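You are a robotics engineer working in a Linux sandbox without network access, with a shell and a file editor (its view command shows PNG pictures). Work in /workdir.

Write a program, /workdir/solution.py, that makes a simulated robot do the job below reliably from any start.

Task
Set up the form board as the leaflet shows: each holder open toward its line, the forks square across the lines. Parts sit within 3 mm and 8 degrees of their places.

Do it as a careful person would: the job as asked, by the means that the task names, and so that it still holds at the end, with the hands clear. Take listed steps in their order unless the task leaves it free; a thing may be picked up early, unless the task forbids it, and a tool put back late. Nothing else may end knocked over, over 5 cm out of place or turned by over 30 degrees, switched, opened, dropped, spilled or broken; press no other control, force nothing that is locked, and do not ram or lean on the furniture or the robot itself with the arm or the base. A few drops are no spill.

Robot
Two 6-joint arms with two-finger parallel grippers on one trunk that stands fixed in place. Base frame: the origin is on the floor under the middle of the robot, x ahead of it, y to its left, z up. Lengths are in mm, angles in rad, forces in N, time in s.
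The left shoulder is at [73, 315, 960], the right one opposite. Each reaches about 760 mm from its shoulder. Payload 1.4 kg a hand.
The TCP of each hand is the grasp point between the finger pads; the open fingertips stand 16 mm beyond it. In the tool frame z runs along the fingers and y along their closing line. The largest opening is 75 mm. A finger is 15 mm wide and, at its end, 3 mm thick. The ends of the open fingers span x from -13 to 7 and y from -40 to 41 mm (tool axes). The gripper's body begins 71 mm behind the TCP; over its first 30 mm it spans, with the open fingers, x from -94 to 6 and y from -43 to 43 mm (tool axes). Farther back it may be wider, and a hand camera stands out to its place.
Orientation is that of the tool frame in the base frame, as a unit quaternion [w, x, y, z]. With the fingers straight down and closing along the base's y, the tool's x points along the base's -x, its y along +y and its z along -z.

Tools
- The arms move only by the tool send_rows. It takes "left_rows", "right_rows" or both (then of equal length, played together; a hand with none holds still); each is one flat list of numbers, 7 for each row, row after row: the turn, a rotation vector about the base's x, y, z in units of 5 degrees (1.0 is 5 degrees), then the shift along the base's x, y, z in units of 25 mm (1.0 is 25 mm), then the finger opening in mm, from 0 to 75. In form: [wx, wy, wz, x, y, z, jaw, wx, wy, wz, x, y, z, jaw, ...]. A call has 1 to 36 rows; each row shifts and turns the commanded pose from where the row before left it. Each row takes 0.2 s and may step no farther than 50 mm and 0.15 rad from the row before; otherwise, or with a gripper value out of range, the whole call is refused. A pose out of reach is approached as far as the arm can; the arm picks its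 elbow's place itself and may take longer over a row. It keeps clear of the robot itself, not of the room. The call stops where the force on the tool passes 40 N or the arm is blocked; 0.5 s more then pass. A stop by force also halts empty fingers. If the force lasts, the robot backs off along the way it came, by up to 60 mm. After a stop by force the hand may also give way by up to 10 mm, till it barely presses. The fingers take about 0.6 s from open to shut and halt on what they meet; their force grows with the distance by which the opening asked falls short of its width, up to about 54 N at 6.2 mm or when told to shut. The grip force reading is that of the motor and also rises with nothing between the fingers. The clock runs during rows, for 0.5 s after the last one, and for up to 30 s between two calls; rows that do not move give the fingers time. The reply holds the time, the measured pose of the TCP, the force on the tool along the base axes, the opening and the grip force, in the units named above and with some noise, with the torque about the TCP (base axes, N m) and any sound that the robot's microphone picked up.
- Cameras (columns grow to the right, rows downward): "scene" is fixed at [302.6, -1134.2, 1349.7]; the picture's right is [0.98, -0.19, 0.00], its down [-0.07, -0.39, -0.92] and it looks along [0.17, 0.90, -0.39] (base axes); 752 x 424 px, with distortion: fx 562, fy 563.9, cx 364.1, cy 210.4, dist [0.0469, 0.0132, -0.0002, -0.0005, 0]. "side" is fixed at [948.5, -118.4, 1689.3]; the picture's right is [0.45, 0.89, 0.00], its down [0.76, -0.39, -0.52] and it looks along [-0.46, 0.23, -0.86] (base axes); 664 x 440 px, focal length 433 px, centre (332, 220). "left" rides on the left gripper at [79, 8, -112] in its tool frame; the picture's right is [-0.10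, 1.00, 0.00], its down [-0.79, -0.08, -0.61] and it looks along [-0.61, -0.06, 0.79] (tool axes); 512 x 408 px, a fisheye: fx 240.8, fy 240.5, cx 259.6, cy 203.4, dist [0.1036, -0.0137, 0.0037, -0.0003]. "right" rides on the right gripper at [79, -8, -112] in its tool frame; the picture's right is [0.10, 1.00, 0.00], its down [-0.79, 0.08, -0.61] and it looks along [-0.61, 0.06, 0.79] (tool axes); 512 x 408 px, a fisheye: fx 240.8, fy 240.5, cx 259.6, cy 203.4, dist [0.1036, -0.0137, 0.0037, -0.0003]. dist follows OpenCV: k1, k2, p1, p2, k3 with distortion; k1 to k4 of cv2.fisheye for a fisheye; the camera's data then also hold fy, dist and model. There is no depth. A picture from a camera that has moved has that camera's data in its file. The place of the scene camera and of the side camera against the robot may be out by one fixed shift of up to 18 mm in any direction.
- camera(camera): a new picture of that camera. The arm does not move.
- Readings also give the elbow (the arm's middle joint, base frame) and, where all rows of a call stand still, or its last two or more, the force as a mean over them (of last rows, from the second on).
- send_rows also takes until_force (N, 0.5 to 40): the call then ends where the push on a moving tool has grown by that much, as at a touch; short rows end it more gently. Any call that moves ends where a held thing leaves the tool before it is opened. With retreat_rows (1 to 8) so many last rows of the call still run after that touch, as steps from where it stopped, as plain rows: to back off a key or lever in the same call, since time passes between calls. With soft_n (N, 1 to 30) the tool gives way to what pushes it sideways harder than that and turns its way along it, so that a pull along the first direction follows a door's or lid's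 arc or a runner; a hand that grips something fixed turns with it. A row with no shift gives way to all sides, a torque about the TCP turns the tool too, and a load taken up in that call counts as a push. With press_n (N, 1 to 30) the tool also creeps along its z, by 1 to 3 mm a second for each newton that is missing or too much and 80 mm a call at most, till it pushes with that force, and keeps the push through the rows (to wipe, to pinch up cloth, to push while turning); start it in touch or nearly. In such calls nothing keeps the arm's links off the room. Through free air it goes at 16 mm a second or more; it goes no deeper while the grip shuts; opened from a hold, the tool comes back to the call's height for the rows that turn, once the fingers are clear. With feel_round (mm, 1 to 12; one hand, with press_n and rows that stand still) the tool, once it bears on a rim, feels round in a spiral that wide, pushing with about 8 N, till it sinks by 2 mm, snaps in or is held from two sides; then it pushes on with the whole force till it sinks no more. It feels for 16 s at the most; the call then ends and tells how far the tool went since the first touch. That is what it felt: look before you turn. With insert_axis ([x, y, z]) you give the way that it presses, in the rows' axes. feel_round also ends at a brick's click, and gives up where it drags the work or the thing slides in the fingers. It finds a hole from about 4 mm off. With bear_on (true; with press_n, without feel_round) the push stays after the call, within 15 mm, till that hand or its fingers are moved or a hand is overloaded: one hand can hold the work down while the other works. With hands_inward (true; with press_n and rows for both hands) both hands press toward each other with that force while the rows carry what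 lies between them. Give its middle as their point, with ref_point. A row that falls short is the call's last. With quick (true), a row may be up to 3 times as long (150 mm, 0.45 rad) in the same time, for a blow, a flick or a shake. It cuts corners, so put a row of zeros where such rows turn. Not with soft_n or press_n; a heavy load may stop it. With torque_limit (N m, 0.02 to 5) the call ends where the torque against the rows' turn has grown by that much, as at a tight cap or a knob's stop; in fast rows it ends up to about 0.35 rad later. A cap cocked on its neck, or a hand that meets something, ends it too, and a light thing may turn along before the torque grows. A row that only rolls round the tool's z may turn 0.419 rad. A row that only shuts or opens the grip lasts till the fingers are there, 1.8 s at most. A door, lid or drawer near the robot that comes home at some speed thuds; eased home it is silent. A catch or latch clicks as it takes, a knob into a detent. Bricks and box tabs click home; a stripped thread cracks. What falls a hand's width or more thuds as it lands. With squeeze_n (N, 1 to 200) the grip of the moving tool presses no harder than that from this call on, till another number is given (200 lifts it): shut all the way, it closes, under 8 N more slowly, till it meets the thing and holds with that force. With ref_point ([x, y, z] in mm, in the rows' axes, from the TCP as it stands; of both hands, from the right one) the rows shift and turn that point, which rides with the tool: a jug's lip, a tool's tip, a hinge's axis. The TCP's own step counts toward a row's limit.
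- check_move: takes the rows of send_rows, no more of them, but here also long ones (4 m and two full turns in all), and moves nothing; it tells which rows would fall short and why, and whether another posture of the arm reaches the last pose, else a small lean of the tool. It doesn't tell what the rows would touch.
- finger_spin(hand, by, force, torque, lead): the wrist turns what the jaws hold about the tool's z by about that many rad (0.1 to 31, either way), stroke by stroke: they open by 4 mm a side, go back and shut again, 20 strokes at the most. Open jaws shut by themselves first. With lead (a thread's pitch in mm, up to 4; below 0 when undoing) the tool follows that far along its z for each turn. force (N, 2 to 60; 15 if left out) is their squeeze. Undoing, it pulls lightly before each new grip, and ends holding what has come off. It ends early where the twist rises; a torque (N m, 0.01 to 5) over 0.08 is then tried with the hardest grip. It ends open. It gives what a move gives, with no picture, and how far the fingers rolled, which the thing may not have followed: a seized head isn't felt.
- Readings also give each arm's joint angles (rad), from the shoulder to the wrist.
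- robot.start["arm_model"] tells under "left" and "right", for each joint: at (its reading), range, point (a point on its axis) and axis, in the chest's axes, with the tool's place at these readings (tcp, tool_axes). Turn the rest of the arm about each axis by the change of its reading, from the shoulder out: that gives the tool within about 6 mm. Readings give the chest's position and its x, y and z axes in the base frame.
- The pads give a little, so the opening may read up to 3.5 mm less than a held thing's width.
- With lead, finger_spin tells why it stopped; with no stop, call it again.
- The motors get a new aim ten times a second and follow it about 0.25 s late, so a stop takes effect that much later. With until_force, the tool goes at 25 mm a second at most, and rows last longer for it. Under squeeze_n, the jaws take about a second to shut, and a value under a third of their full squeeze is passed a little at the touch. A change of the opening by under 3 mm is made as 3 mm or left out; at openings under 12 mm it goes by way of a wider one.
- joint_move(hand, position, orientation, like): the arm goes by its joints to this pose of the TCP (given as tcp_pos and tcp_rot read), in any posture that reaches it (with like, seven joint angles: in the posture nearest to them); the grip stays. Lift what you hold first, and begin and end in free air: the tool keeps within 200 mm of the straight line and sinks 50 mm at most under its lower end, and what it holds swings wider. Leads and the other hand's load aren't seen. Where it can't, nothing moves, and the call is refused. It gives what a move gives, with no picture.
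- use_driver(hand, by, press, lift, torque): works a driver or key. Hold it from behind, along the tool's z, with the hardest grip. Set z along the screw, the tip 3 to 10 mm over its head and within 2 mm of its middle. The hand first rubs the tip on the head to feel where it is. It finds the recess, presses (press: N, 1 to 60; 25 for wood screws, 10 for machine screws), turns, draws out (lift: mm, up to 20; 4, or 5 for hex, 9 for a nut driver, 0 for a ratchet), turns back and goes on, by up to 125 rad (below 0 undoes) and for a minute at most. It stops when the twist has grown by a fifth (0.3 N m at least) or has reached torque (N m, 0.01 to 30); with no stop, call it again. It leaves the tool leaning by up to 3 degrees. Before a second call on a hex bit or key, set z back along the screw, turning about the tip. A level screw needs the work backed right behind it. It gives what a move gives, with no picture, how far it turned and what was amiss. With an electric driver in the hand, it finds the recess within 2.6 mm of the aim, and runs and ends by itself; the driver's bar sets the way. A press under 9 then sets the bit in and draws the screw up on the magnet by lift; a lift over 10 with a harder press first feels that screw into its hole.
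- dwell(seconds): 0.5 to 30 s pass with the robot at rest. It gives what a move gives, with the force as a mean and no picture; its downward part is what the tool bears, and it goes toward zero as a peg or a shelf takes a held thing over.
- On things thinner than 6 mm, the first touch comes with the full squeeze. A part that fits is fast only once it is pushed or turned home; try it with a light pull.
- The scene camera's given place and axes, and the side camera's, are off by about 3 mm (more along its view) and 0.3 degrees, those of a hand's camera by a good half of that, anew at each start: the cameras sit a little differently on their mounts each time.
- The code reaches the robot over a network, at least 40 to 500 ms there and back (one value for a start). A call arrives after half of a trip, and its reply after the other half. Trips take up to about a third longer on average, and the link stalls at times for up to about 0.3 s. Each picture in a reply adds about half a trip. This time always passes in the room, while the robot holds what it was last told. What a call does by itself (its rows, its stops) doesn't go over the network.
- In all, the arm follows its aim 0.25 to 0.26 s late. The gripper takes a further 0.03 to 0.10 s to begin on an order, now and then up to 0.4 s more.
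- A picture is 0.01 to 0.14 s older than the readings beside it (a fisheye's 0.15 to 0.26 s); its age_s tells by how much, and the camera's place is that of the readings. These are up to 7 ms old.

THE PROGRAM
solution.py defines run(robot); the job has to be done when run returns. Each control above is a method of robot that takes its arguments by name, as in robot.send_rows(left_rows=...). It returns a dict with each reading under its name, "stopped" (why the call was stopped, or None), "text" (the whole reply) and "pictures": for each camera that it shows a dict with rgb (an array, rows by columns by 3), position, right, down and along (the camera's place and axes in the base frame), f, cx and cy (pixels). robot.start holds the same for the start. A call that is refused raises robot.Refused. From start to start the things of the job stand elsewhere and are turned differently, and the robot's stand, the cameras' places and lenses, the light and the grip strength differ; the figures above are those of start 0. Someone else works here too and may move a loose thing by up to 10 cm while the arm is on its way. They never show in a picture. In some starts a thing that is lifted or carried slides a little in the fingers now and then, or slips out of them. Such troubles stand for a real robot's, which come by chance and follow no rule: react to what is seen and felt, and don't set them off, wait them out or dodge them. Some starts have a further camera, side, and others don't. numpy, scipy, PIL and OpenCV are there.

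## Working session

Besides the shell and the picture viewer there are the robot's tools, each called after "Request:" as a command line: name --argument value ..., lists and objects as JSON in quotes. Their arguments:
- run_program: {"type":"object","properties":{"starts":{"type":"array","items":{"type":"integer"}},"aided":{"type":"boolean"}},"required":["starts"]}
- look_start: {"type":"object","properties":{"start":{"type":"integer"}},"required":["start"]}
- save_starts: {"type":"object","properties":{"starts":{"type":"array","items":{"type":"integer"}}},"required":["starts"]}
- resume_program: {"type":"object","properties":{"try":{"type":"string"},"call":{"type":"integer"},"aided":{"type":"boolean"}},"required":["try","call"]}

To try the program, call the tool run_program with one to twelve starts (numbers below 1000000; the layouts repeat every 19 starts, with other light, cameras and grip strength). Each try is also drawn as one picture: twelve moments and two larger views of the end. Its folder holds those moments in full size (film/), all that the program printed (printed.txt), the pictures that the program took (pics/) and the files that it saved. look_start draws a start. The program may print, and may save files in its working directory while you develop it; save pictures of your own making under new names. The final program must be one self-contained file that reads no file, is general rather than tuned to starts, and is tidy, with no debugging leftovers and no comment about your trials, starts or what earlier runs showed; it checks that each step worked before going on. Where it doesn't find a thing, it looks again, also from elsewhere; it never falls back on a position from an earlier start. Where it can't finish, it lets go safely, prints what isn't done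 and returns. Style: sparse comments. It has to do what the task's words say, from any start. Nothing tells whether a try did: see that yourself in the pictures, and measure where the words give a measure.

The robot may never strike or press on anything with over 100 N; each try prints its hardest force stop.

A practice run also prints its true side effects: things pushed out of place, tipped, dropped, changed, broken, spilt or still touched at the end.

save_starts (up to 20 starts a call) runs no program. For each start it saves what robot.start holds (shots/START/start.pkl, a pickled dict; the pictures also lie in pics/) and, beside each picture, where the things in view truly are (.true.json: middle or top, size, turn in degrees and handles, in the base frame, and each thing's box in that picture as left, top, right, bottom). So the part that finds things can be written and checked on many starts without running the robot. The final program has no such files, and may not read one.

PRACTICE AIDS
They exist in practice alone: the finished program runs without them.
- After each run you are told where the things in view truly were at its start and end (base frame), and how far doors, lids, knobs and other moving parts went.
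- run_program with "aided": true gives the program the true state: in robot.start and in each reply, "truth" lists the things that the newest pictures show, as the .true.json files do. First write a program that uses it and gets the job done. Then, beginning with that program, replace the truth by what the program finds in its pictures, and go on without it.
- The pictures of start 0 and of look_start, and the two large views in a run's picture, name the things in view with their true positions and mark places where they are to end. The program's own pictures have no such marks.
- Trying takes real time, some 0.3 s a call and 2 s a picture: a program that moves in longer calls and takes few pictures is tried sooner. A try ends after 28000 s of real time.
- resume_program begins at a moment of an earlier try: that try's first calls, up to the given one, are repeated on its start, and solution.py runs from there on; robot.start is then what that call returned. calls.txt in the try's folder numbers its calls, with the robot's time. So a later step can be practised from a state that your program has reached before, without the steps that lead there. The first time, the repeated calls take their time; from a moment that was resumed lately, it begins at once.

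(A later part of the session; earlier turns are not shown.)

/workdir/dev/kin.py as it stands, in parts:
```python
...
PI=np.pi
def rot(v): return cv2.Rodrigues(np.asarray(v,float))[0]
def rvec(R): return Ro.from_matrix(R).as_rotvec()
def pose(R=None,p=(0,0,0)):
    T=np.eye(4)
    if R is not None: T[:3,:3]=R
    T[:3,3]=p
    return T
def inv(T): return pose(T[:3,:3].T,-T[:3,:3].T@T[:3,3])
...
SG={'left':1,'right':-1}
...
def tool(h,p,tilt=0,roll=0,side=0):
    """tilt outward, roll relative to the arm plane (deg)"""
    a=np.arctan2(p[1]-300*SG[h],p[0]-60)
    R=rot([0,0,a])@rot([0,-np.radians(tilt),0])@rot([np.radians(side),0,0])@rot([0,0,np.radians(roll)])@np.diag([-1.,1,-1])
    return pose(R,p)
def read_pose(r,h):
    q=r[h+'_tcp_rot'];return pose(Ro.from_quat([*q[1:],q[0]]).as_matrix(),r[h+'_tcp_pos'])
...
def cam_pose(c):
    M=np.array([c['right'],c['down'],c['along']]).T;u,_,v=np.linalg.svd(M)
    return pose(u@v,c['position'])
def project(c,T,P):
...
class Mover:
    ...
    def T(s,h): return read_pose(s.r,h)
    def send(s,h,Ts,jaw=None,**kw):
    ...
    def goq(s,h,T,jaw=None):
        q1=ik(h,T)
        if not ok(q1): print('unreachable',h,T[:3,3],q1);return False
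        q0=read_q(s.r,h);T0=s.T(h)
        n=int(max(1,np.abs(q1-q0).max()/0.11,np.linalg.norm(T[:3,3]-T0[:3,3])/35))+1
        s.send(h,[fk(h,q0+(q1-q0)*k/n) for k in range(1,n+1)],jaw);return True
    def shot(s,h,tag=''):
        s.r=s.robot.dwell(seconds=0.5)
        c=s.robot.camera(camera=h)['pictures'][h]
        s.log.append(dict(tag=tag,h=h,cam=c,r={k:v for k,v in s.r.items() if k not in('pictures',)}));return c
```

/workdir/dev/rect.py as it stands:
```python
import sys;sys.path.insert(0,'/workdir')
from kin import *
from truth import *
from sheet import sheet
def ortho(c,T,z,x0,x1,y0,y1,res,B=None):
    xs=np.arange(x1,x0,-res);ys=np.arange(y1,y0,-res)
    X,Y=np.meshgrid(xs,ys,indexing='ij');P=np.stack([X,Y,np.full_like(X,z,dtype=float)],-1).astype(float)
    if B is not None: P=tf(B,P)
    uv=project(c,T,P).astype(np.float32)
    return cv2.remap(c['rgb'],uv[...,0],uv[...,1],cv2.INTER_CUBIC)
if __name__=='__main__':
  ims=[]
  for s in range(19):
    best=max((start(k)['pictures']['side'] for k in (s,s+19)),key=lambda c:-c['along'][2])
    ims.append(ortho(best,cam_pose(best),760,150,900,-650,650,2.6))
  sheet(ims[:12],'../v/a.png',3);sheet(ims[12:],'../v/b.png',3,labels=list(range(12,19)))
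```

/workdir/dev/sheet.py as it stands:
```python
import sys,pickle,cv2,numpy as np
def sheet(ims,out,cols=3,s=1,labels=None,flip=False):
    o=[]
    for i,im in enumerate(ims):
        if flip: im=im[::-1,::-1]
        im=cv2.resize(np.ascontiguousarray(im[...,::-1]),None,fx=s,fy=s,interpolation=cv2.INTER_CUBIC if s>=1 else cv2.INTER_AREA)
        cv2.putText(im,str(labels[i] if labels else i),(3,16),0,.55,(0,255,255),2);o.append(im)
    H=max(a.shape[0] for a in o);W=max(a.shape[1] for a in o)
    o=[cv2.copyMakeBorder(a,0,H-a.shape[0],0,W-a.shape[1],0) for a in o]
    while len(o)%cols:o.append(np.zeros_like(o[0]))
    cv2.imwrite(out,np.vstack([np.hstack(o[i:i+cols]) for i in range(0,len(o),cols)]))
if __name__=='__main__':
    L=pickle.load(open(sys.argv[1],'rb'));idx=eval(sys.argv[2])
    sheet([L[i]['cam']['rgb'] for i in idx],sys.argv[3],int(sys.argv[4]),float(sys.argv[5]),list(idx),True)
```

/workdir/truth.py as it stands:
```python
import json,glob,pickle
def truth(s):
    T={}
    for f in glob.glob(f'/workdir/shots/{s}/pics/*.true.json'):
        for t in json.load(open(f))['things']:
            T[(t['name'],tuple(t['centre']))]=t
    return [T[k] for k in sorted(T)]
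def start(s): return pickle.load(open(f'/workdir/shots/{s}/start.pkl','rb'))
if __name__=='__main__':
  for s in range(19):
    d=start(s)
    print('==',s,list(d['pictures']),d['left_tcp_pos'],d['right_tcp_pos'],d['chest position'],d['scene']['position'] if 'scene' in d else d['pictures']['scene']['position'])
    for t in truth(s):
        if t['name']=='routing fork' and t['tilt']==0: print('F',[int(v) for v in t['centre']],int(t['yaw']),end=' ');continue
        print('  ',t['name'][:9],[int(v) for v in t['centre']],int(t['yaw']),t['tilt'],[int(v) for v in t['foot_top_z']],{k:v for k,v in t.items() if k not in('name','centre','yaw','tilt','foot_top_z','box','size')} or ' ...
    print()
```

View /workdir/v/a.png

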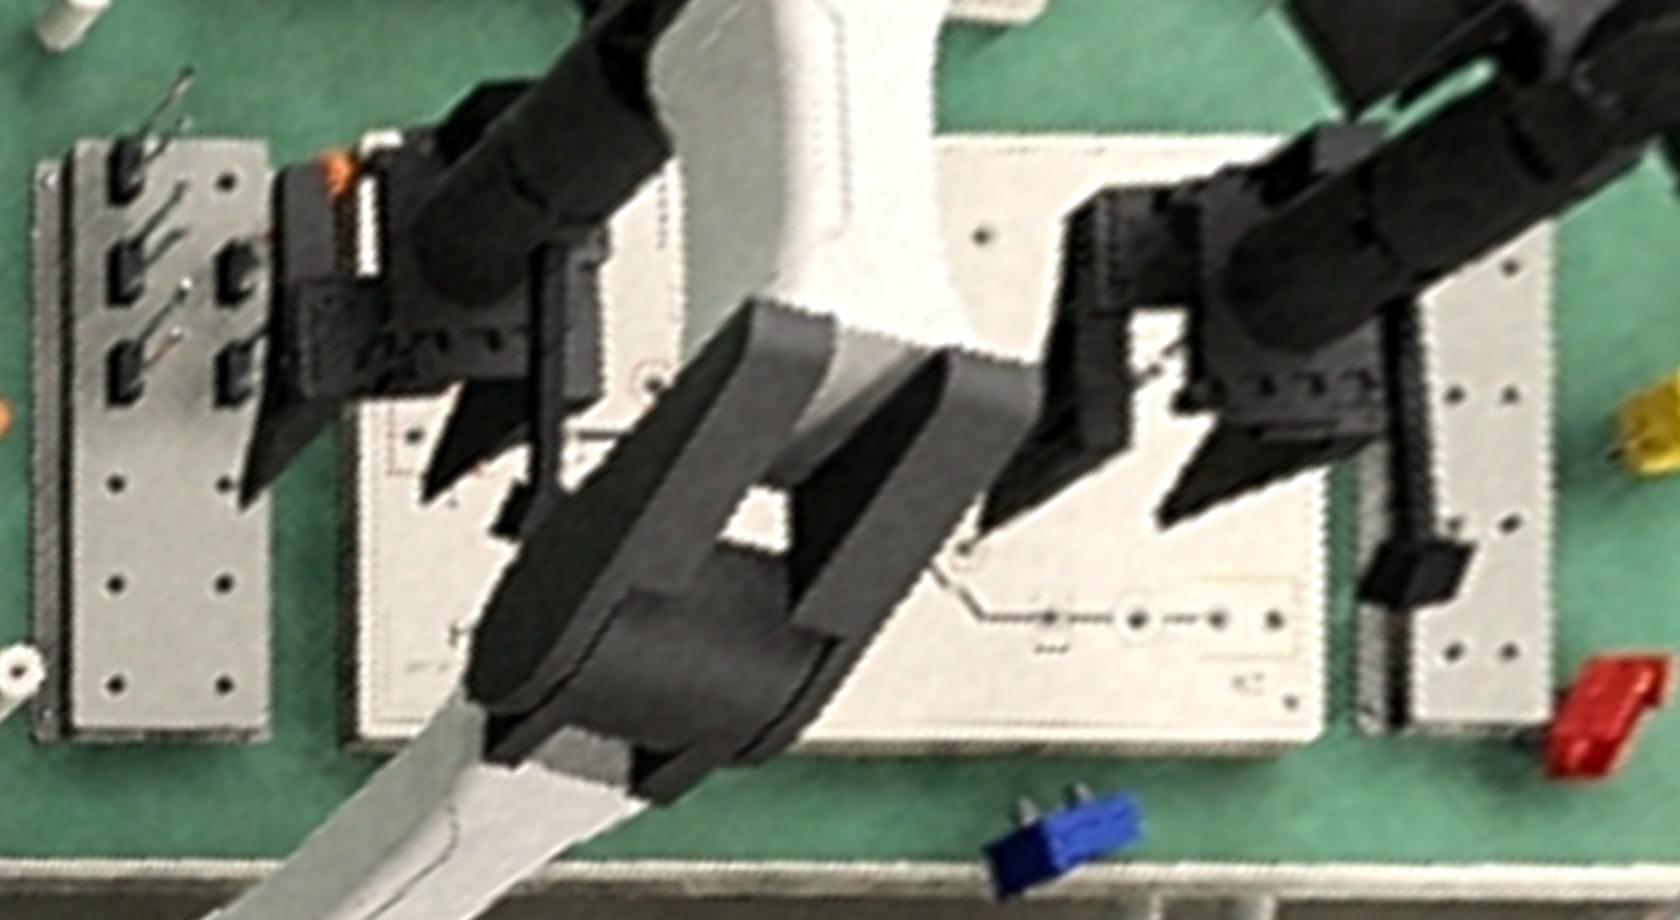

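```bash
cd /workdir/dev; cat > mos0.py <<'E'
from rect import *
import pickle
acc=[];ref=None
for s in range(38):
    f=[t for t in truth(s) if t['name']=='routing fork'][0]['centre'];c0=np.round((np.array(f[:2])-[35,308])/50)*50
    c=start(s)['pictures']['side']
    if -c['along'][2]<0.66: continue
    o=ortho(c,cam_pose(c),760,c0[0]-230,c0[0]+230,c0[1]-420,c0[1]+420,0.5).astype(np.float32)
    acc.append((s,o))
ref=[o for s,o in acc if s==37][0]
def hp(o):
    g=o.mean(2);return cv2.GaussianBlur(g,(0,0),3)-cv2.GaussianBlur(g,(0,0),20)
out=[];mask=np.zeros(ref.shape[:2],np.uint8);mask[150:770,350:1330]=1
for s,o in acc:
    r=cv2.matchTemplate(hp(o),hp(ref)[140:780,340:1340],cv2.TM_CCOEFF_NORMED);_,v,_,l=cv2.minMaxLoc(r)
    W=np.eye(3,dtype=np.float32);W[0,2]=l[0]-340;W[1,2]=l[1]-140
    try: cc,W=cv2.findTransformECC(hp(ref),hp(o),W,cv2.MOTION_HOMOGRAPHY,(3,50,1e-5),mask,1)
    except: continue
    if cc>0.7: out.append(cv2.warpPerspective(o,W,o.shape[1::-1],flags=cv2.INTER_CUBIC|cv2.WARP_INVERSE_MAP))
print(len(out))
m=np.median(out,0).clip(0,255).astype(np.uint8)
cv2.imwrite('../v/a.png',m[...,::-1])
E
python3 mos0.py
```

```text
18
```

View /workdir/v/a.png

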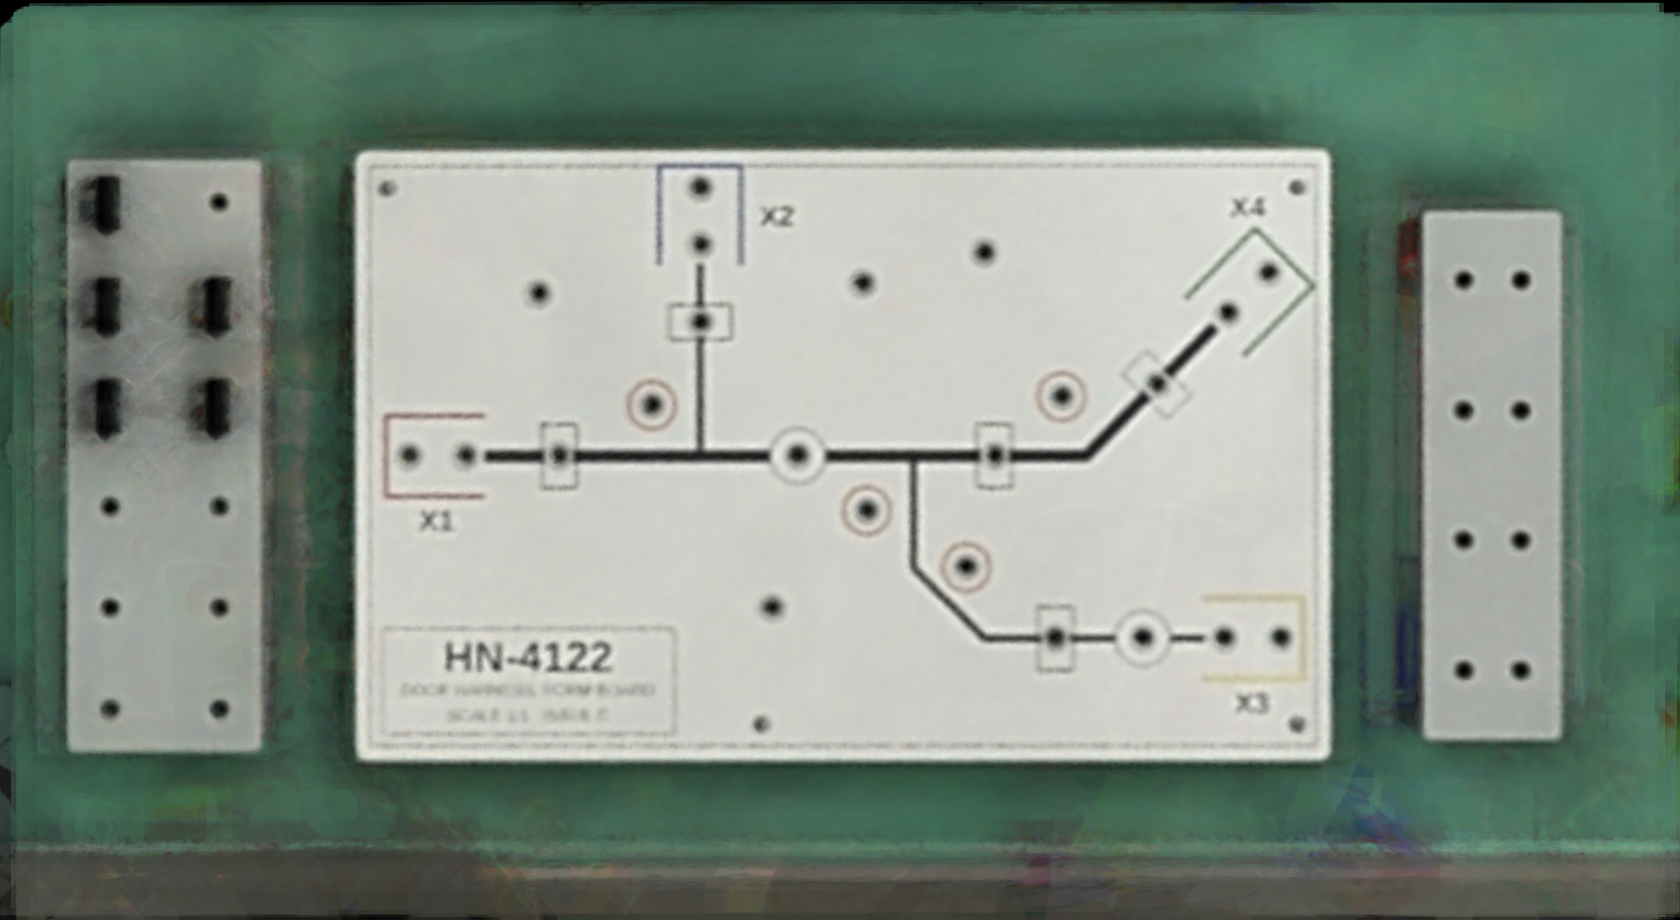

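```bash
cd /workdir/dev; cat > board.py <<'E'
from kin import *
from scipy import ndimage as ndi
from scipy.optimize import least_squares
HOLES=np.array([(0,214),(0,186),(132.5,70),(104.5,70),(-90,-188.5),(-90,-216.5),(71,-190),(90.8,-210),
 (0,140),(66.5,70),(0,-75),(36,-155),(-90,-105),(0,22),(-90,-148),(25.5,94),(-26.6,-12),(-54,-61),(29.6,-108),
 (81,150),(85,-10),(100.6,-70),(-74.5,35)]+[(u,v) for u in range(-125,126,50) for v in(308,362)]+[(u,v) for u in(87,22.5,-41.5,-106) for v in(-306,-334.5)],float)
def dark(rgb,k=21):
    g=cv2.GaussianBlur(rgb.astype(np.float32).mean(2),(0,0),0.6)
    w=cv2.morphologyEx(g,cv2.MORPH_CLOSE,cv2.getStructuringElement(cv2.MORPH_ELLIPSE,(k,k)))
    return (w-g)/(w+1)*(w>0.45*np.percentile(w,90))
def blobs(rgb):
    D=dark(rgb,25);out=[]
    lab,n=ndi.label(D>0.5)
    for i,s in enumerate(ndi.find_objects(lab)):
        m=lab[s]==i+1;a=m.sum()
        if a<4 or a>350 or max(m.shape)>2.8*min(m.shape) or a<0.55*m.size: continue
        y,x=ndi.center_of_mass(m*(D[s]-0.4));out.append((x+s[1].start,y+s[0].start))
    return np.array(out)
def delta(x): return pose(rot(x[:3]),x[3:6])
def pnp(c,T,P):
    from scipy.spatial import cKDTree
    b=blobs(c['rgb']);tr=cKDTree(b);best=None
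    g=np.radians(np.arange(-9,9.1,1));cands=[]
    for a in g:
        for e in g:
            for r in g[::2]:
                T2=T@pose(rot([a,e,r]));d,_=tr.query(project(c,T2,P));cands.append((np.exp(-(d/5)**2).sum(),T2))
    cands.sort(key=lambda t:-t[0])
    for _,T2 in cands[:15]:
        for thr in (10,7,4,2.5):
            d,j=tr.query(project(c,T2,P));m=d<thr
            if m.sum()<4: break
            f=lambda x:np.r_[(project(c,T2@delta(x),P[m])-b[j[m]]).ravel(),((T2@delta(x))[:3,3]-T[:3,3])/30]
            T2=T2@delta(least_squares(f,np.zeros(6),x_scale=[.01]*3+[1]*3,loss='soft_l1').x)
        d,j=tr.query(project(c,T2,P));sc=np.exp(-(d/1.5)**2).sum()
        if best is None or sc>best[0]: best=(sc,T2,d<2.5,b[j])
    return best
E
cat > t1.py <<'E'
from board import *
import pickle
np.set_printoptions(precision=2,suppress=True,linewidth=150)
L=pickle.load(open('../runs/004_start0/log.pkl','rb'))
P=np.c_[HOLES+[500,100],np.full(len(HOLES),758.5)]
for i,e in enumerate(L):
    c=e['cam'];T=cam_pose(c);sc,T2,m,uv=pnp(c,T,P)
    Tt=read_pose(e['r'],e['h']);Tt2=T2@inv(T)@Tt
    e.update(sc=sc,Tc=T2,m=m,uv=uv)
    print(i,e['h'],'%.1f'%sc,m.sum(),'dp',Tt2[:3,3]-Tt[:3,3],'dr',np.degrees(rvec(Tt2[:3,:3]@Tt[:3,:3].T)),'tool',np.degrees(rvec(Tt[:3,:3].T@Tt2[:3,:3])))
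pickle.dump(L,open('L4.pkl','wb'))
E
time python3 t1.py
```

```text
0 right 20.7 22 dp [-14.36  -3.12  -2.65] dr [-0.19  2.17 -1.98] tool [-0.59  1.85  2.21]
1 right 17.6 20 dp [-13.37  -1.87  -2.76] dr [ 0.07  2.49 -2.08] tool [-0.64  2.17  2.33]
2 right 14.5 16 dp [-13.64  -2.21  -4.13] dr [ 0.15  2.51 -1.94] tool [-0.56  2.16  2.26]
3 right 15.8 18 dp [-9.54 -3.46 -1.34] dr [-0.25  1.79 -2.65] tool [0.07 1.81 2.65]
4 right 10.8 12 dp [-12.04  -9.35  -1.06] dr [-1.77  1.91 -2.74] tool [-2.05  1.61  2.74]
5 right 16.9 18 dp [-7.45 -1.1  -1.04] dr [ 0.11  1.63 -2.33] tool [1.34 1.   2.3 ]
6 right 3.5 4 dp [  8.93   3.68 -22.84] dr [0.81 1.92 7.17] tool [-6.3   3.88 -1.01]
7 right 1.0 1 dp [-3.72 24.63 -8.05] dr [-1.71  3.21 10.62] tool [-8.33  6.85 -3.13]
8 right 6.9 7 dp [-12.08   3.44  -2.76] dr [ 2.11  1.76 -1.79] tool [-1.26  1.88  2.38]
9 right 4.0 4 dp [-12.28   0.26  -5.34] dr [ 2.54  2.14 -1.38] tool [-1.23  2.28  2.49]
10 right 6.9 8 dp [-14.78  -1.71  -0.25] dr [ 0.51  1.98 -2.46] tool [-1.8   0.89  2.49]
11 right 5.9 6 dp [-13.08  -0.06   0.77] dr [ 0.46  1.74 -2.72] tool [-0.92  1.57  2.71]
12 right 6.8 8 dp [-14.78  -6.15  -0.54] dr [-0.75  1.66 -2.92] tool [-1.76  0.39  2.92]
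13 right 9.7 10 dp [-6.88  1.29  0.03] dr [ 0.99  1.32 -2.29] tool [1.06 1.3  2.27]
14 right 8.8 9 dp [-8.93  7.54  0.09] dr [ 2.32  0.49 -2.25] tool [-1.31  1.69  2.47]
15 left 18.1 22 dp [-9.63  3.61  3.02] dr [-2.73 -2.19  1.78] tool [ 2.15 -2.18 -2.44]
16 left 19.8 21 dp [-11.58   1.45   3.73] dr [-2.7  -1.93  2.03] tool [ 1.61 -2.51 -2.51]
17 left 13.3 14 dp [-12.84  -0.11   5.7 ] dr [-2.49 -1.75  1.52] tool [ 1.27 -2.2  -2.26]
18 left 18.1 19 dp [-10.88  -0.57   1.06] dr [-2.6  -1.43  2.51] tool [ 1.61 -2.45 -2.56]
19 left 7.6 12 dp [-9.26 -1.48  1.58] dr [-2.16 -0.85  2.41] tool [ 2.01 -1.27 -2.36]
20 left 14.4 15 dp [-10.47   0.43   3.83] dr [-1.8  -2.15  2.34] tool [ 2.78  0.07 -2.38]
21 left 8.8 9 dp [-12.5   -1.83   0.75] dr [-2.28 -2.26  2.91] tool [-1.19 -2.99 -2.9 ]
22 left 1.0 1 dp [  2.78 -11.14 -18.93] dr [-4.95  9.92 -6.57] tool [ 6.18  9.66 -5.88]
23 left 7.6 8 dp [-11.62   2.13   5.23] dr [-1.73 -2.75  1.7 ] tool [ 1.65 -2.22 -2.4 ]
24 left 5.9 6 dp [-12.62   4.42   5.61] dr [-1.38 -2.38  1.83] tool [ 2.22  1.05 -2.21]
25 left 11.7 12 dp [-9.52  3.05  2.15] dr [-0.81 -2.88  2.39] tool [ 1.95 -2.33 -2.33]
26 left 6.9 9 dp [-9.77  9.38  5.9 ] dr [-3.34 -1.91  2.15] tool [ 1.12  3.73 -2.06]
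real	0m23.184s
user	0m23.149s
sys	0m0.148s
```

```bash
cd /workdir/dev; cat > t2.py <<'E'
from board import *
from rect import ortho
import pickle
np.set_printoptions(precision=2,suppress=True,linewidth=150)
L=pickle.load(open('L4.pkl','rb'))
use=[e for e in L if e['sc']>6.5]
# gripper masks
M={}
for h in SG:
    a=np.array([e['cam']['rgb'].mean(2) for e in L if e['h']==h]);M[h]=cv2.erode((np.percentile(a,90,0)>85).astype(np.uint8),np.ones((7,7)))
n=len(HOLES)
def unpack(x):
    H=np.c_[HOLES+x[:2*n].reshape(-1,2)+[500,100],np.full(n,758.5)];H[23:35,2]+=x[2*n];H[35:,2]+=x[2*n+1]
    return H,[e['Tc']@delta(x[2*n+2+6*i:][:6]*[.01,.01,.01,1,1,1]) for i,e in enumerate(use)]
def f(x):
    H,Ts=unpack(x)
    return np.concatenate([(project(e['cam'],T,H[e['m']])-e['uv'][e['m']]).ravel() for e,T in zip(use,Ts)]+[x[:2*n]*0.15])
r=least_squares(f,np.zeros(2*n+2+6*len(use)),loss='soft_l1',f_scale=0.4)
H,Ts=unpack(r.x);print(np.std(r.fun),[tuple(np.round(h-[500,100,758.5],1).tolist()) for h in H])
num=0;den=0
for e,T in zip(use,Ts):
    c=e['cam'];a=(760,345,655,-145,345,0.3)
    g=c['rgb'].astype(np.float32);w=cv2.morphologyEx(cv2.GaussianBlur(g,(0,0),1.5),cv2.MORPH_CLOSE,np.ones((25,25)))
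    o=ortho(dict(c,rgb=g/(w+1)),T,*a);m=ortho(dict(c,rgb=(M[e['h']]*(w.mean(2)>100)).astype(np.float32)),T,*a)>.9
    X,Y=np.meshgrid(np.arange(655,345,-.3),np.arange(345,-145,-.3),indexing='ij');d=np.sqrt((X-T[0,3])**2+(Y-T[1,3])**2+(760-T[2,3])**2)
    wt=(m*((T[2,3]-760)/d**2*150*(1 if e['h']=='right' else .7))**5)[...,None]+1e-12
    num=num+o*wt;den=den+wt
im=np.ascontiguousarray((num/den*235).clip(0,255).astype(np.uint8)[...,::-1])
for v in range(-240,241,20): cv2.putText(im,str(v),(int((245-v)/.3)-10,12),0,.35,(0,0,255));cv2.line(im,(int((245-v)/.3),14),(int((245-v)/.3),22),(0,0,255))
for v in range(-140,141,20): cv2.putText(im,str(v),(0,int((155-v)/.3)-3),0,.35,(0,0,255));cv2.line(im,(0,int((155-v)/.3)),(20,int((155-v)/.3)),(0,0,255))
cv2.imwrite('../v/a.png',im)
E
time python3 t2.py
```

```text
0.1608567837160653 [(0.1, 213.9, 0.0), (0.2, 185.8, 0.0), (132.3, 69.5, 0.0), (104.3, 69.6, 0.0), (-89.6, -188.1, 0.0), (-89.6, -216.0, 0.0), (70.9, -190.3, 0.0), (91.0, -210.1, 0.0), (0.0, 139.7, 0.0), (65.9, 69.7, 0.0), (0.3, -75.3, 0.0), (35.7, -155.3, 0.0), (-89.7, -105.1, 0.0), (0.2, 21.6, 0.0), (-89.7, -148.1, 0.0), (25.2, 93.6, 0.0), (-26.7, -12.5, 0.0), (-54.7, -61.3, 0.0), (29.3, -108.3, 0.0), (80.1, 149.9, 0.0), (85.6, -10.6, 0.0), (100.5, -70.4, 0.0), (-74.9, 34.6, 0.0), (-125.5, 307.6, 2.7), (-125.5, 361.2, 2.7), (-75.6, 307.4, 2.7), (-75.7, 361.1, 2.7), (-26.1, 307.4, 2.7), (-25.9, 361.1, 2.7), (25.0, 308.0, 2.7), (27.4, 364.1, 2.7), (81.4, 313.4, 2.7), (76.9, 364.1, 2.7), (122.8, 307.2, 2.7), (126.6, 363.9, 2.7), (86.4, -306.1, 1.7), (86.6, -334.1, 1.7), (22.5, -306.0, 1.7), (22.5, -334.0, 1.7), (-41.6, -305.9, 1.7), (-41.6, -333.8, 1.7), (-105.5, -305.6, 1.7), (-105.6, -333.6, 1.7)]
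real	0m14.858s
user	0m14.823s
sys	0m2.382s
```

View /workdir/v/a.png

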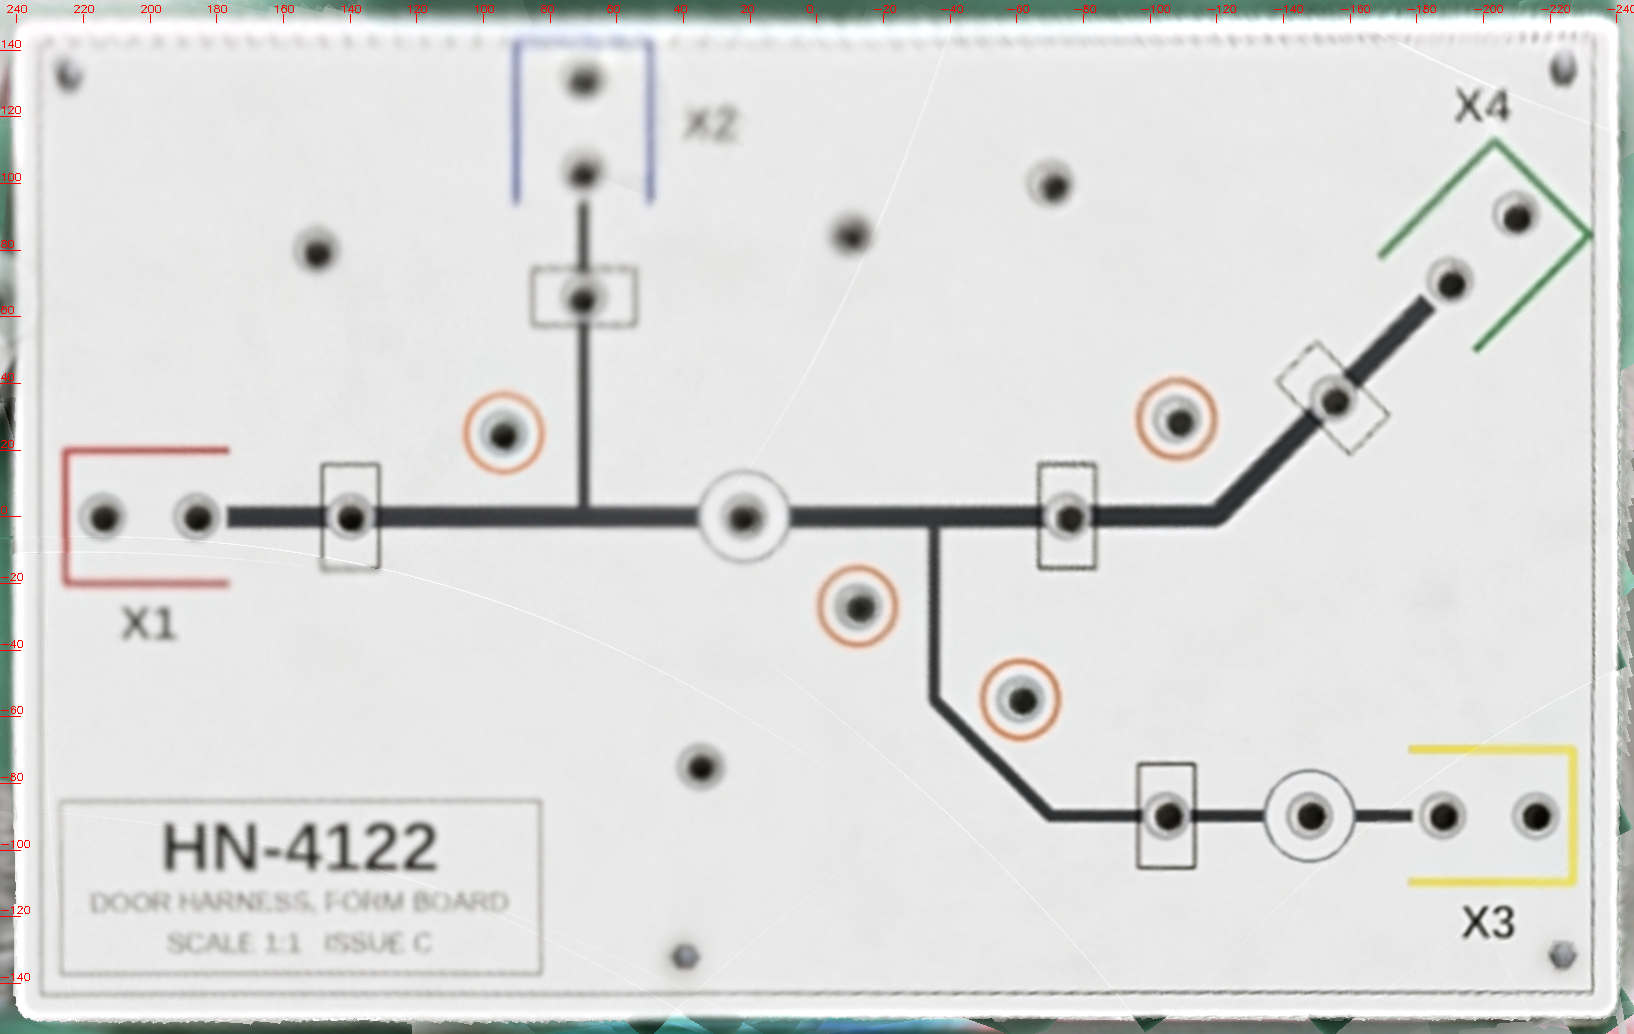

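```bash
cd /workdir/dev; python3 - <<'E'
from sheet import *
L=pickle.load(open('L4.pkl','rb'))
def cr(i,x,y,r=60): 
    im=L[i]['cam']['rgb'][::-1,::-1];im=np.pad(im,((r,r),(r,r),(0,0)));return im[y:y+2*r,x:x+2*r]
sheet([cr(8,275,340),cr(9,255,330),cr(9,203,258),cr(10,278,243),cr(12,265,335),cr(13,258,183),cr(19,410,295),cr(17,50,335),cr(24,275,260),cr(23,235,280),cr(26,255,200,),cr(3,450,370)],'../v/a.png',4,3.3)
sheet([L[7]['cam']['rgb'][::-1,::-1][190:408,60:390]],'../v/b.png',1,4)
E
```

```text
(no output)
```

View /workdir/v/a.png

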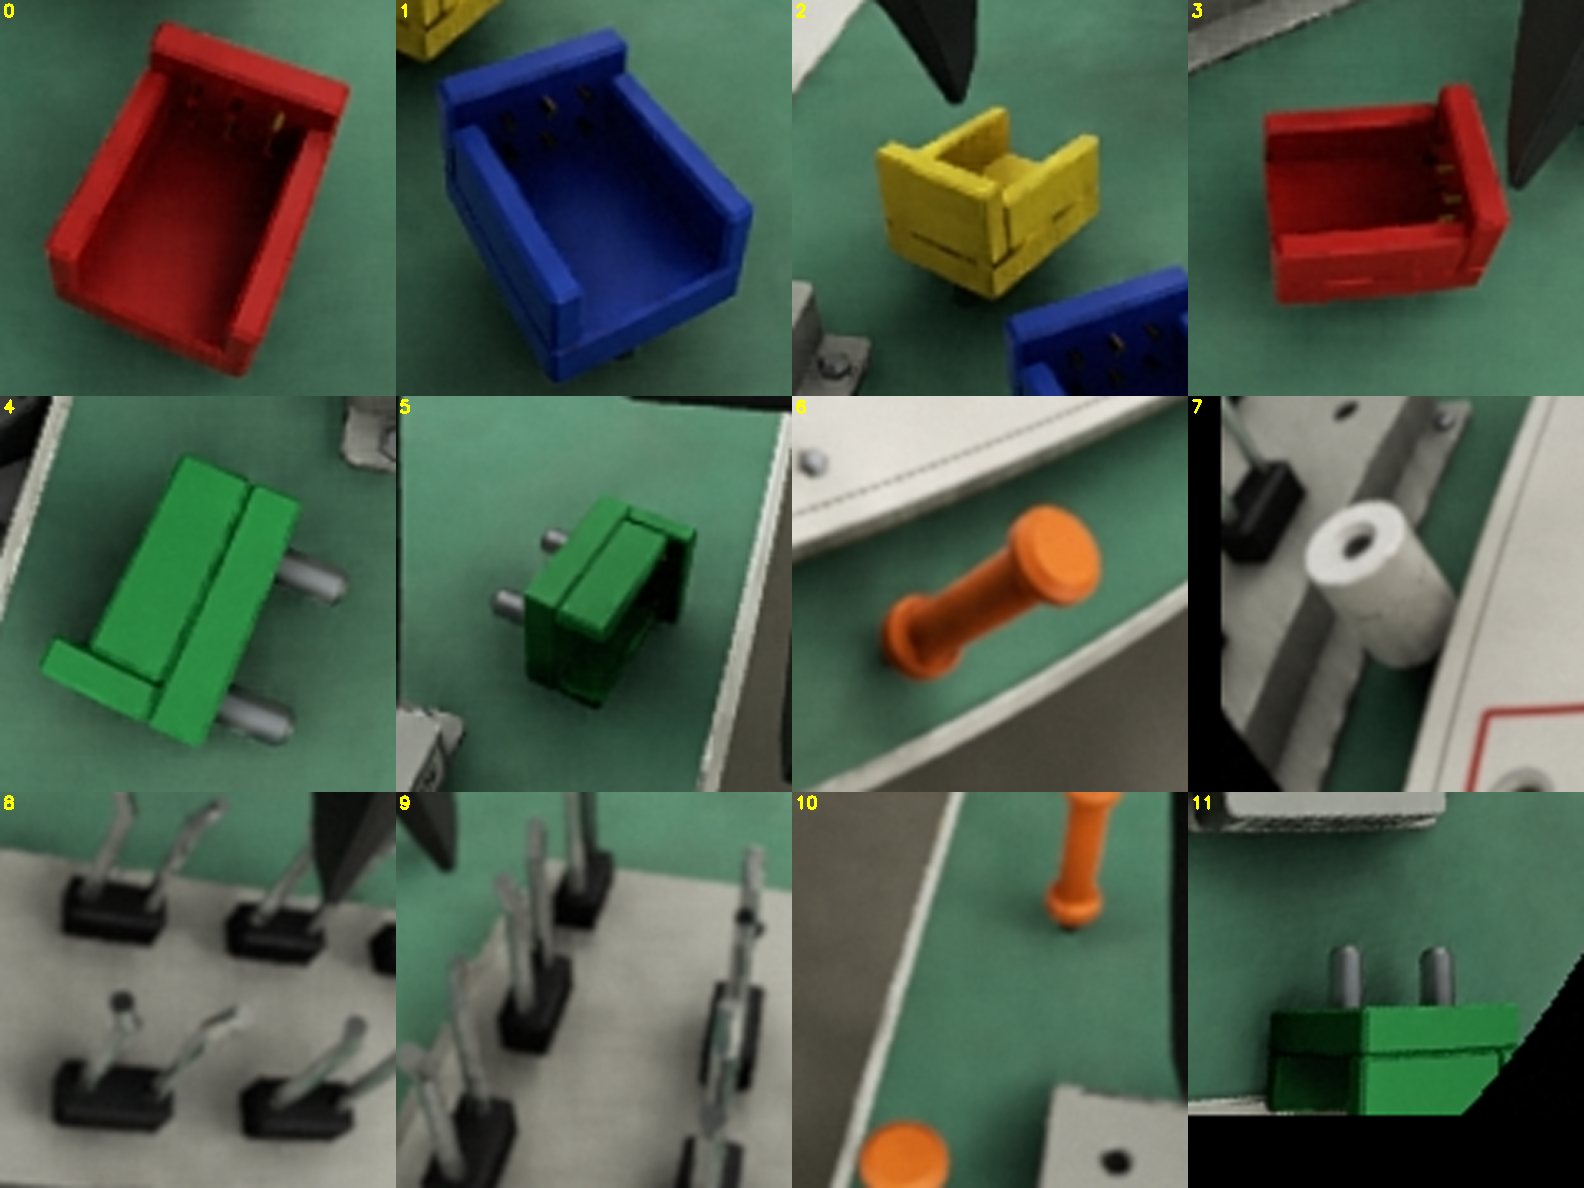

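View /workdir/v/b.png

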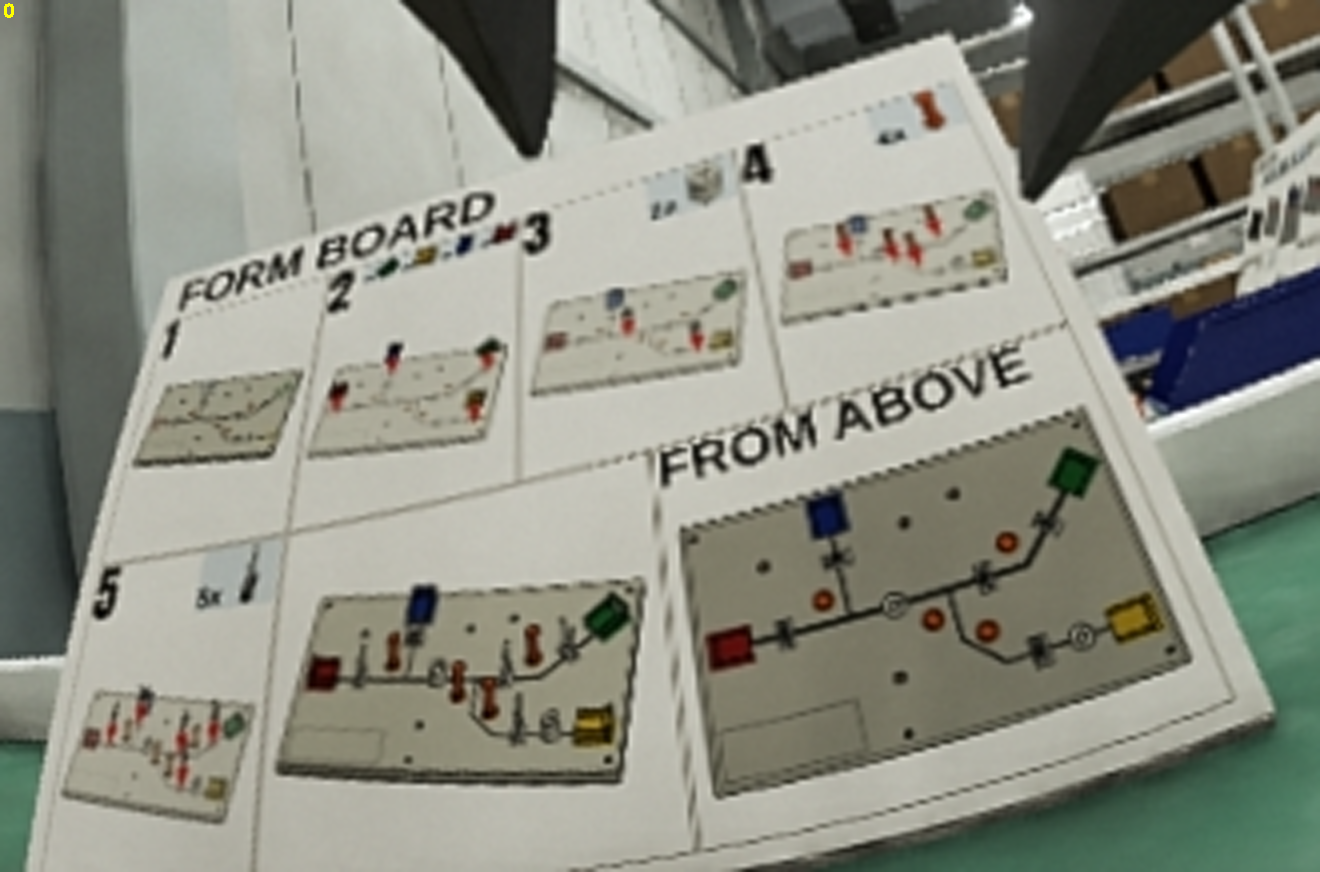

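```bash
cd /workdir
cat > solution.py <<'E'
import sys,pickle; sys.path.insert(0,'/workdir/dev')
from kin import *
np.set_printoptions(precision=2,suppress=True,linewidth=150)
def run(robot):
    m=Mover(robot)
    m.goq('left',tool('left',[250,560,1000],15))
    h='right'
    T=tool(h,[450,-20,830],0,20);m.goq(h,T)
    for j in (75,50,25,0):
        m.send(h,[m.T(h)]*4,j);m.shot(h,'jaw');print(m.r['right_gripper_width'],m.T(h)[:3,3])
    T=tool(h,[480,-20,830],15,0);m.goq(h,T,30);m.shot(h,'small')
    for ax in range(3):
        for d in (1,1,1,1,2,4,-1,-1,-1,-1,-2,-4):
            row=[0,0,0,0,0,0,30];row[3+ax]=d/25
            p0=m.T(h);m.r=robot.send_rows(right_rows=row);p1=m.T(h);m.shot(h,'small')
            print(ax,d,p1[:3,3]-p0[:3,3],m.T(h)[:3,3]-p0[:3,3],np.degrees(rvec(m.T(h)[:3,:3]@p0[:3,:3].T)),m.r['right_mean force'])
    m.goq(h,tool(h,[400,-60,980],30,0),75)
    Tl=pose(rot([0,0,-PI/2])@rot([0,-np.radians(45),0])@np.diag([-1.,1,-1]),[400,120,1010])
    m.goq('left',Tl)
    for r in (-35,10,55,-80):
        m.goq(h,tool(h,[400,-60,930],0,r));m.shot('left','other');m.log[-1]['side']=robot.camera(camera='scene')['pictures']['scene']
    pickle.dump(m.log,open('log.pkl','wb'))
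E
```

```text
(no output)
```

Request:
run_program --starts '[0]'

```text
start 0: the program ran to its end; ended at 131 s after 143 calls; force stops 0; side effects: none; picture: runs/005_start0/film.png
truly, at the start (base frame, mm): clip nest middle [317.0, 233.0, 762.0], turned 98.0 degrees; clip nest middle [558.0, 355.0, 762.0], turned 20.0 degrees; guide post middle [362.0, 567.0, 776.0], turned 36.0 degrees; guide post middle [328.0, 132.0, 776.0], turned -19.0 degrees; guide post middle [677.0, 539.0, 776.0], turned 107.0 degrees; guide post middle [332.0, 428.0, 776.0], turned 52.0 degrees; routing fork middle [535.0, 462.0, 783.0], turned -90.0 degrees; routing fork middle [535.0, 408.0, 783.0], turned -90.0 degrees; routing fork middle [585.0, 462.0, 783.0], turned -90.0 degrees; routing fork middle [585.0, 408.0, 783.0], turned -90.0 degrees; routing fork middle [635.0, 462.0, 783.0], turned -90.0 degrees; connector holder middle [488.0, -338.0, 762.0], turned -26.0 degrees; connector holder middle [583.0, -333.0, 762.0], turned 29.0 degrees; connector holder middle [662.0, -292.0, 762.0], turned 150.0 degrees; connector holder middle [316.0, -229.0, 758.0], turned -95.0 degrees
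truly, at the end (base frame, mm): clip nest middle [317.0, 233.0, 762.0], turned 98.0 degrees; clip nest middle [558.0, 355.0, 762.0], turned 20.0 degrees; guide post middle [362.0, 567.0, 776.0], turned 36.0 degrees; guide post middle [328.0, 132.0, 776.0], turned -19.0 degrees; guide post middle [677.0, 539.0, 776.0], turned 107.0 degrees; guide post middle [332.0, 428.0, 776.0], turned 52.0 degrees; routing fork middle [535.0, 462.0, 783.0], turned -90.0 degrees; routing fork middle [535.0, 408.0, 783.0], turned -90.0 degrees; routing fork middle [585.0, 462.0, 783.0], turned -90.0 degrees; routing fork middle [585.0, 408.0, 783.0], turned -90.0 degrees; routing fork middle [635.0, 462.0, 783.0], turned -90.0 degrees; connector holder middle [488.0, -338.0, 762.0], turned -26.0 degrees; connector holder middle [583.0, -333.0, 762.0], turned 29.0 degrees; connector holder middle [662.0, -292.0, 762.0], turned 150.0 degrees; connector holder middle [316.0, -229.0, 758.0], turned -95.0 degrees; form board leaflet middle [820.0, 31.0, 873.0], turned -84.0 degrees
.7 2.3] [ 0.21 -0.31  0.04] [-1.12, -0.52, -1.02]
0 1 [0.9 0.  0.7] [1.  0.  0.8] [ 0.05 -0.1  -0.11] [-3.61, -2.14, -1.15]
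0 1 [1.7 0.5 2.3] [1.8 0.5 2.5] [ 0.21 -0.29  0.  ] [-4.66, -2.68, -0.92]
0 2 [2.1 0.3 3.9] [2.2 0.3 3.9] [ 0.26 -0.4  -0.11] [-5.62, -3.26, -0.4]
0 4 [4.5 0.5 1.7] [4.6 0.5 1.8] [ 0.21 -0.17 -0.21] [-6.29, -3.82, -0.65]
0 -1 [0. 0. 0.] [0.1 0.  0. ] [0. 0. 0.] [-6.11, -3.6, -0.43]
0 -1 [0.1 0.  0.1] [ 0.1 -0.1  0. ] [ 0.02  0.   -0.11] [-1.07, -0.45, 0.25]
0 -1 [0.  0.1 0.2] [-0.1  0.   0. ] [0. 0. 0.] [1.43, 1.24, 0.64]
0 -1 [-2.9 -1.9 -4.5] [-2.9 -2.  -4.6] [-0.42  0.6  -0.04] [2.91, 2.22, 0.57]
0 -2 [-2.7 -1.4 -4.1] [-2.8 -1.4 -4.2] [-0.39  0.49 -0.04] [4.21, 2.9, 0.07]
0 -4 [-4.1 -1.2 -4.4] [-4.2 -1.2 -4.4] [-0.35  0.61  0.34] [5.7, 3.9, -0.17]
1 1 [-0.6  0.6  0.1] [-0.6  0.6  0.2] [ 0.05 -0.1  -0.11] [5.91, 3.69, -0.14]
1 1 [-0.3  0.6 -0.1] [-0.3  0.6  0. ] [0. 0. 0.] [3.51, 1.55, -0.57]
1 1 [-0.3  0.5  0.1] [-0.3  0.5  0.1] [0. 0. 0.] [3.13, 1.76, -0.69]
1 1 [0.6 1.1 1.1] [0.6 1.2 1.2] [ 0.08 -0.21 -0.12] [-1.89, -1.64, -1.56]
1 2 [1.1 3.4 3.2] [1.2 3.5 3.3] [ 0.48 -0.46  0.16] [-3.1, -2.79, -1.17]
1 4 [0.4 4.8 5. ] [0.4 5.  5.1] [ 0.4  -0.49 -0.07] [-3.96, -3.3, -0.53]
1 -1 [ 0.2 -0.2  0.1] [ 0.2 -0.2  0.1] [0. 0. 0.] [-2.92, -2.22, -0.53]
1 -1 [ 0.3 -0.4  0.1] [ 0.3 -0.4  0. ] [-0.02  0.13 -0.14] [-0.46, -0.54, 0.22]
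1 -1 [ 0.3 -0.4  0.2] [ 0.3 -0.5  0. ] [0. 0. 0.] [2.35, 1.54, 0.56]
1 -1 [ 0.1 -0.3  0. ] [ 0.1 -0.4 -0.1] [0. 0. 0.] [2.55, 1.81, 0.24]
1 -2 [-2.1 -2.7 -3.6] [-2.2 -2.8 -3.7] [-0.39  0.49 -0.04] [4.13, 2.98, 0.25]
1 -4 [-1.2 -3.4 -4. ] [-1.2 -3.5 -4.1] [-0.47  0.47 -0.27] [4.95, 4.02, -0.02]
2 1 [0. 0. 0.] [ 0.  -0.1  0.1] [0. 0. 0.] [4.99, 3.83, -0.14]
2 1 [-0.6 -0.3  0.3] [-0.7 -0.4  0.2] [0. 0. 0.] [5.72, 4.33, 0.1]
2 1 [ 0.1 -0.1  0. ] [ 0.1 -0.2  0.1] [0. 0. 0.] [2.64, 2.18, -0.84]
2 1 [0.1 0.  0.1] [ 0.2 -0.1  0.2] [0. 0. 0.] [1.56, 1.74, -1.35]
2 2 [0.  0.2 1.5] [0.1 0.2 1.6] [ 0.17 -0.18  0.01] [2.53, 1.77, -1.21]
2 4 [-1.8 -1.3  1.1] [-1.4 -1.1  2.3] [-0.21  0.29 -0.  ] [2.71, 1.56, -1.76]
2 -1 [0.  0.  0.1] [0.1 0.  0.2] [0. 0. 0.] [1.69, 1.59, -1.54]
2 -1 [ 0.1 -0.1 -0.1] [0.2 0.  0.1] [0. 0. 0.] [1.27, 1.08, -1.15]
2 -1 [0.  0.  0.1] [0.1 0.  0.2] [0. 0. 0.] [1.01, 1.14, -1.46]
2 -1 [0. 0. 0.] [ 0.3 -0.1 -0.2] [ 0.03 -0.11 -0.  ] [1.41, 1.23, -1.03]
2 -2 [0.8 0.7 0.4] [0.8 0.7 0.5] [ 0.17 -0.18  0.01] [4.97, 3.85, -0.07]
2 -4 [-0.2  0.  -3.2] [-0.2  0.  -3.1] [ 0.03 -0.11 -0.  ] [4.83, 3.81, -0.12]
```

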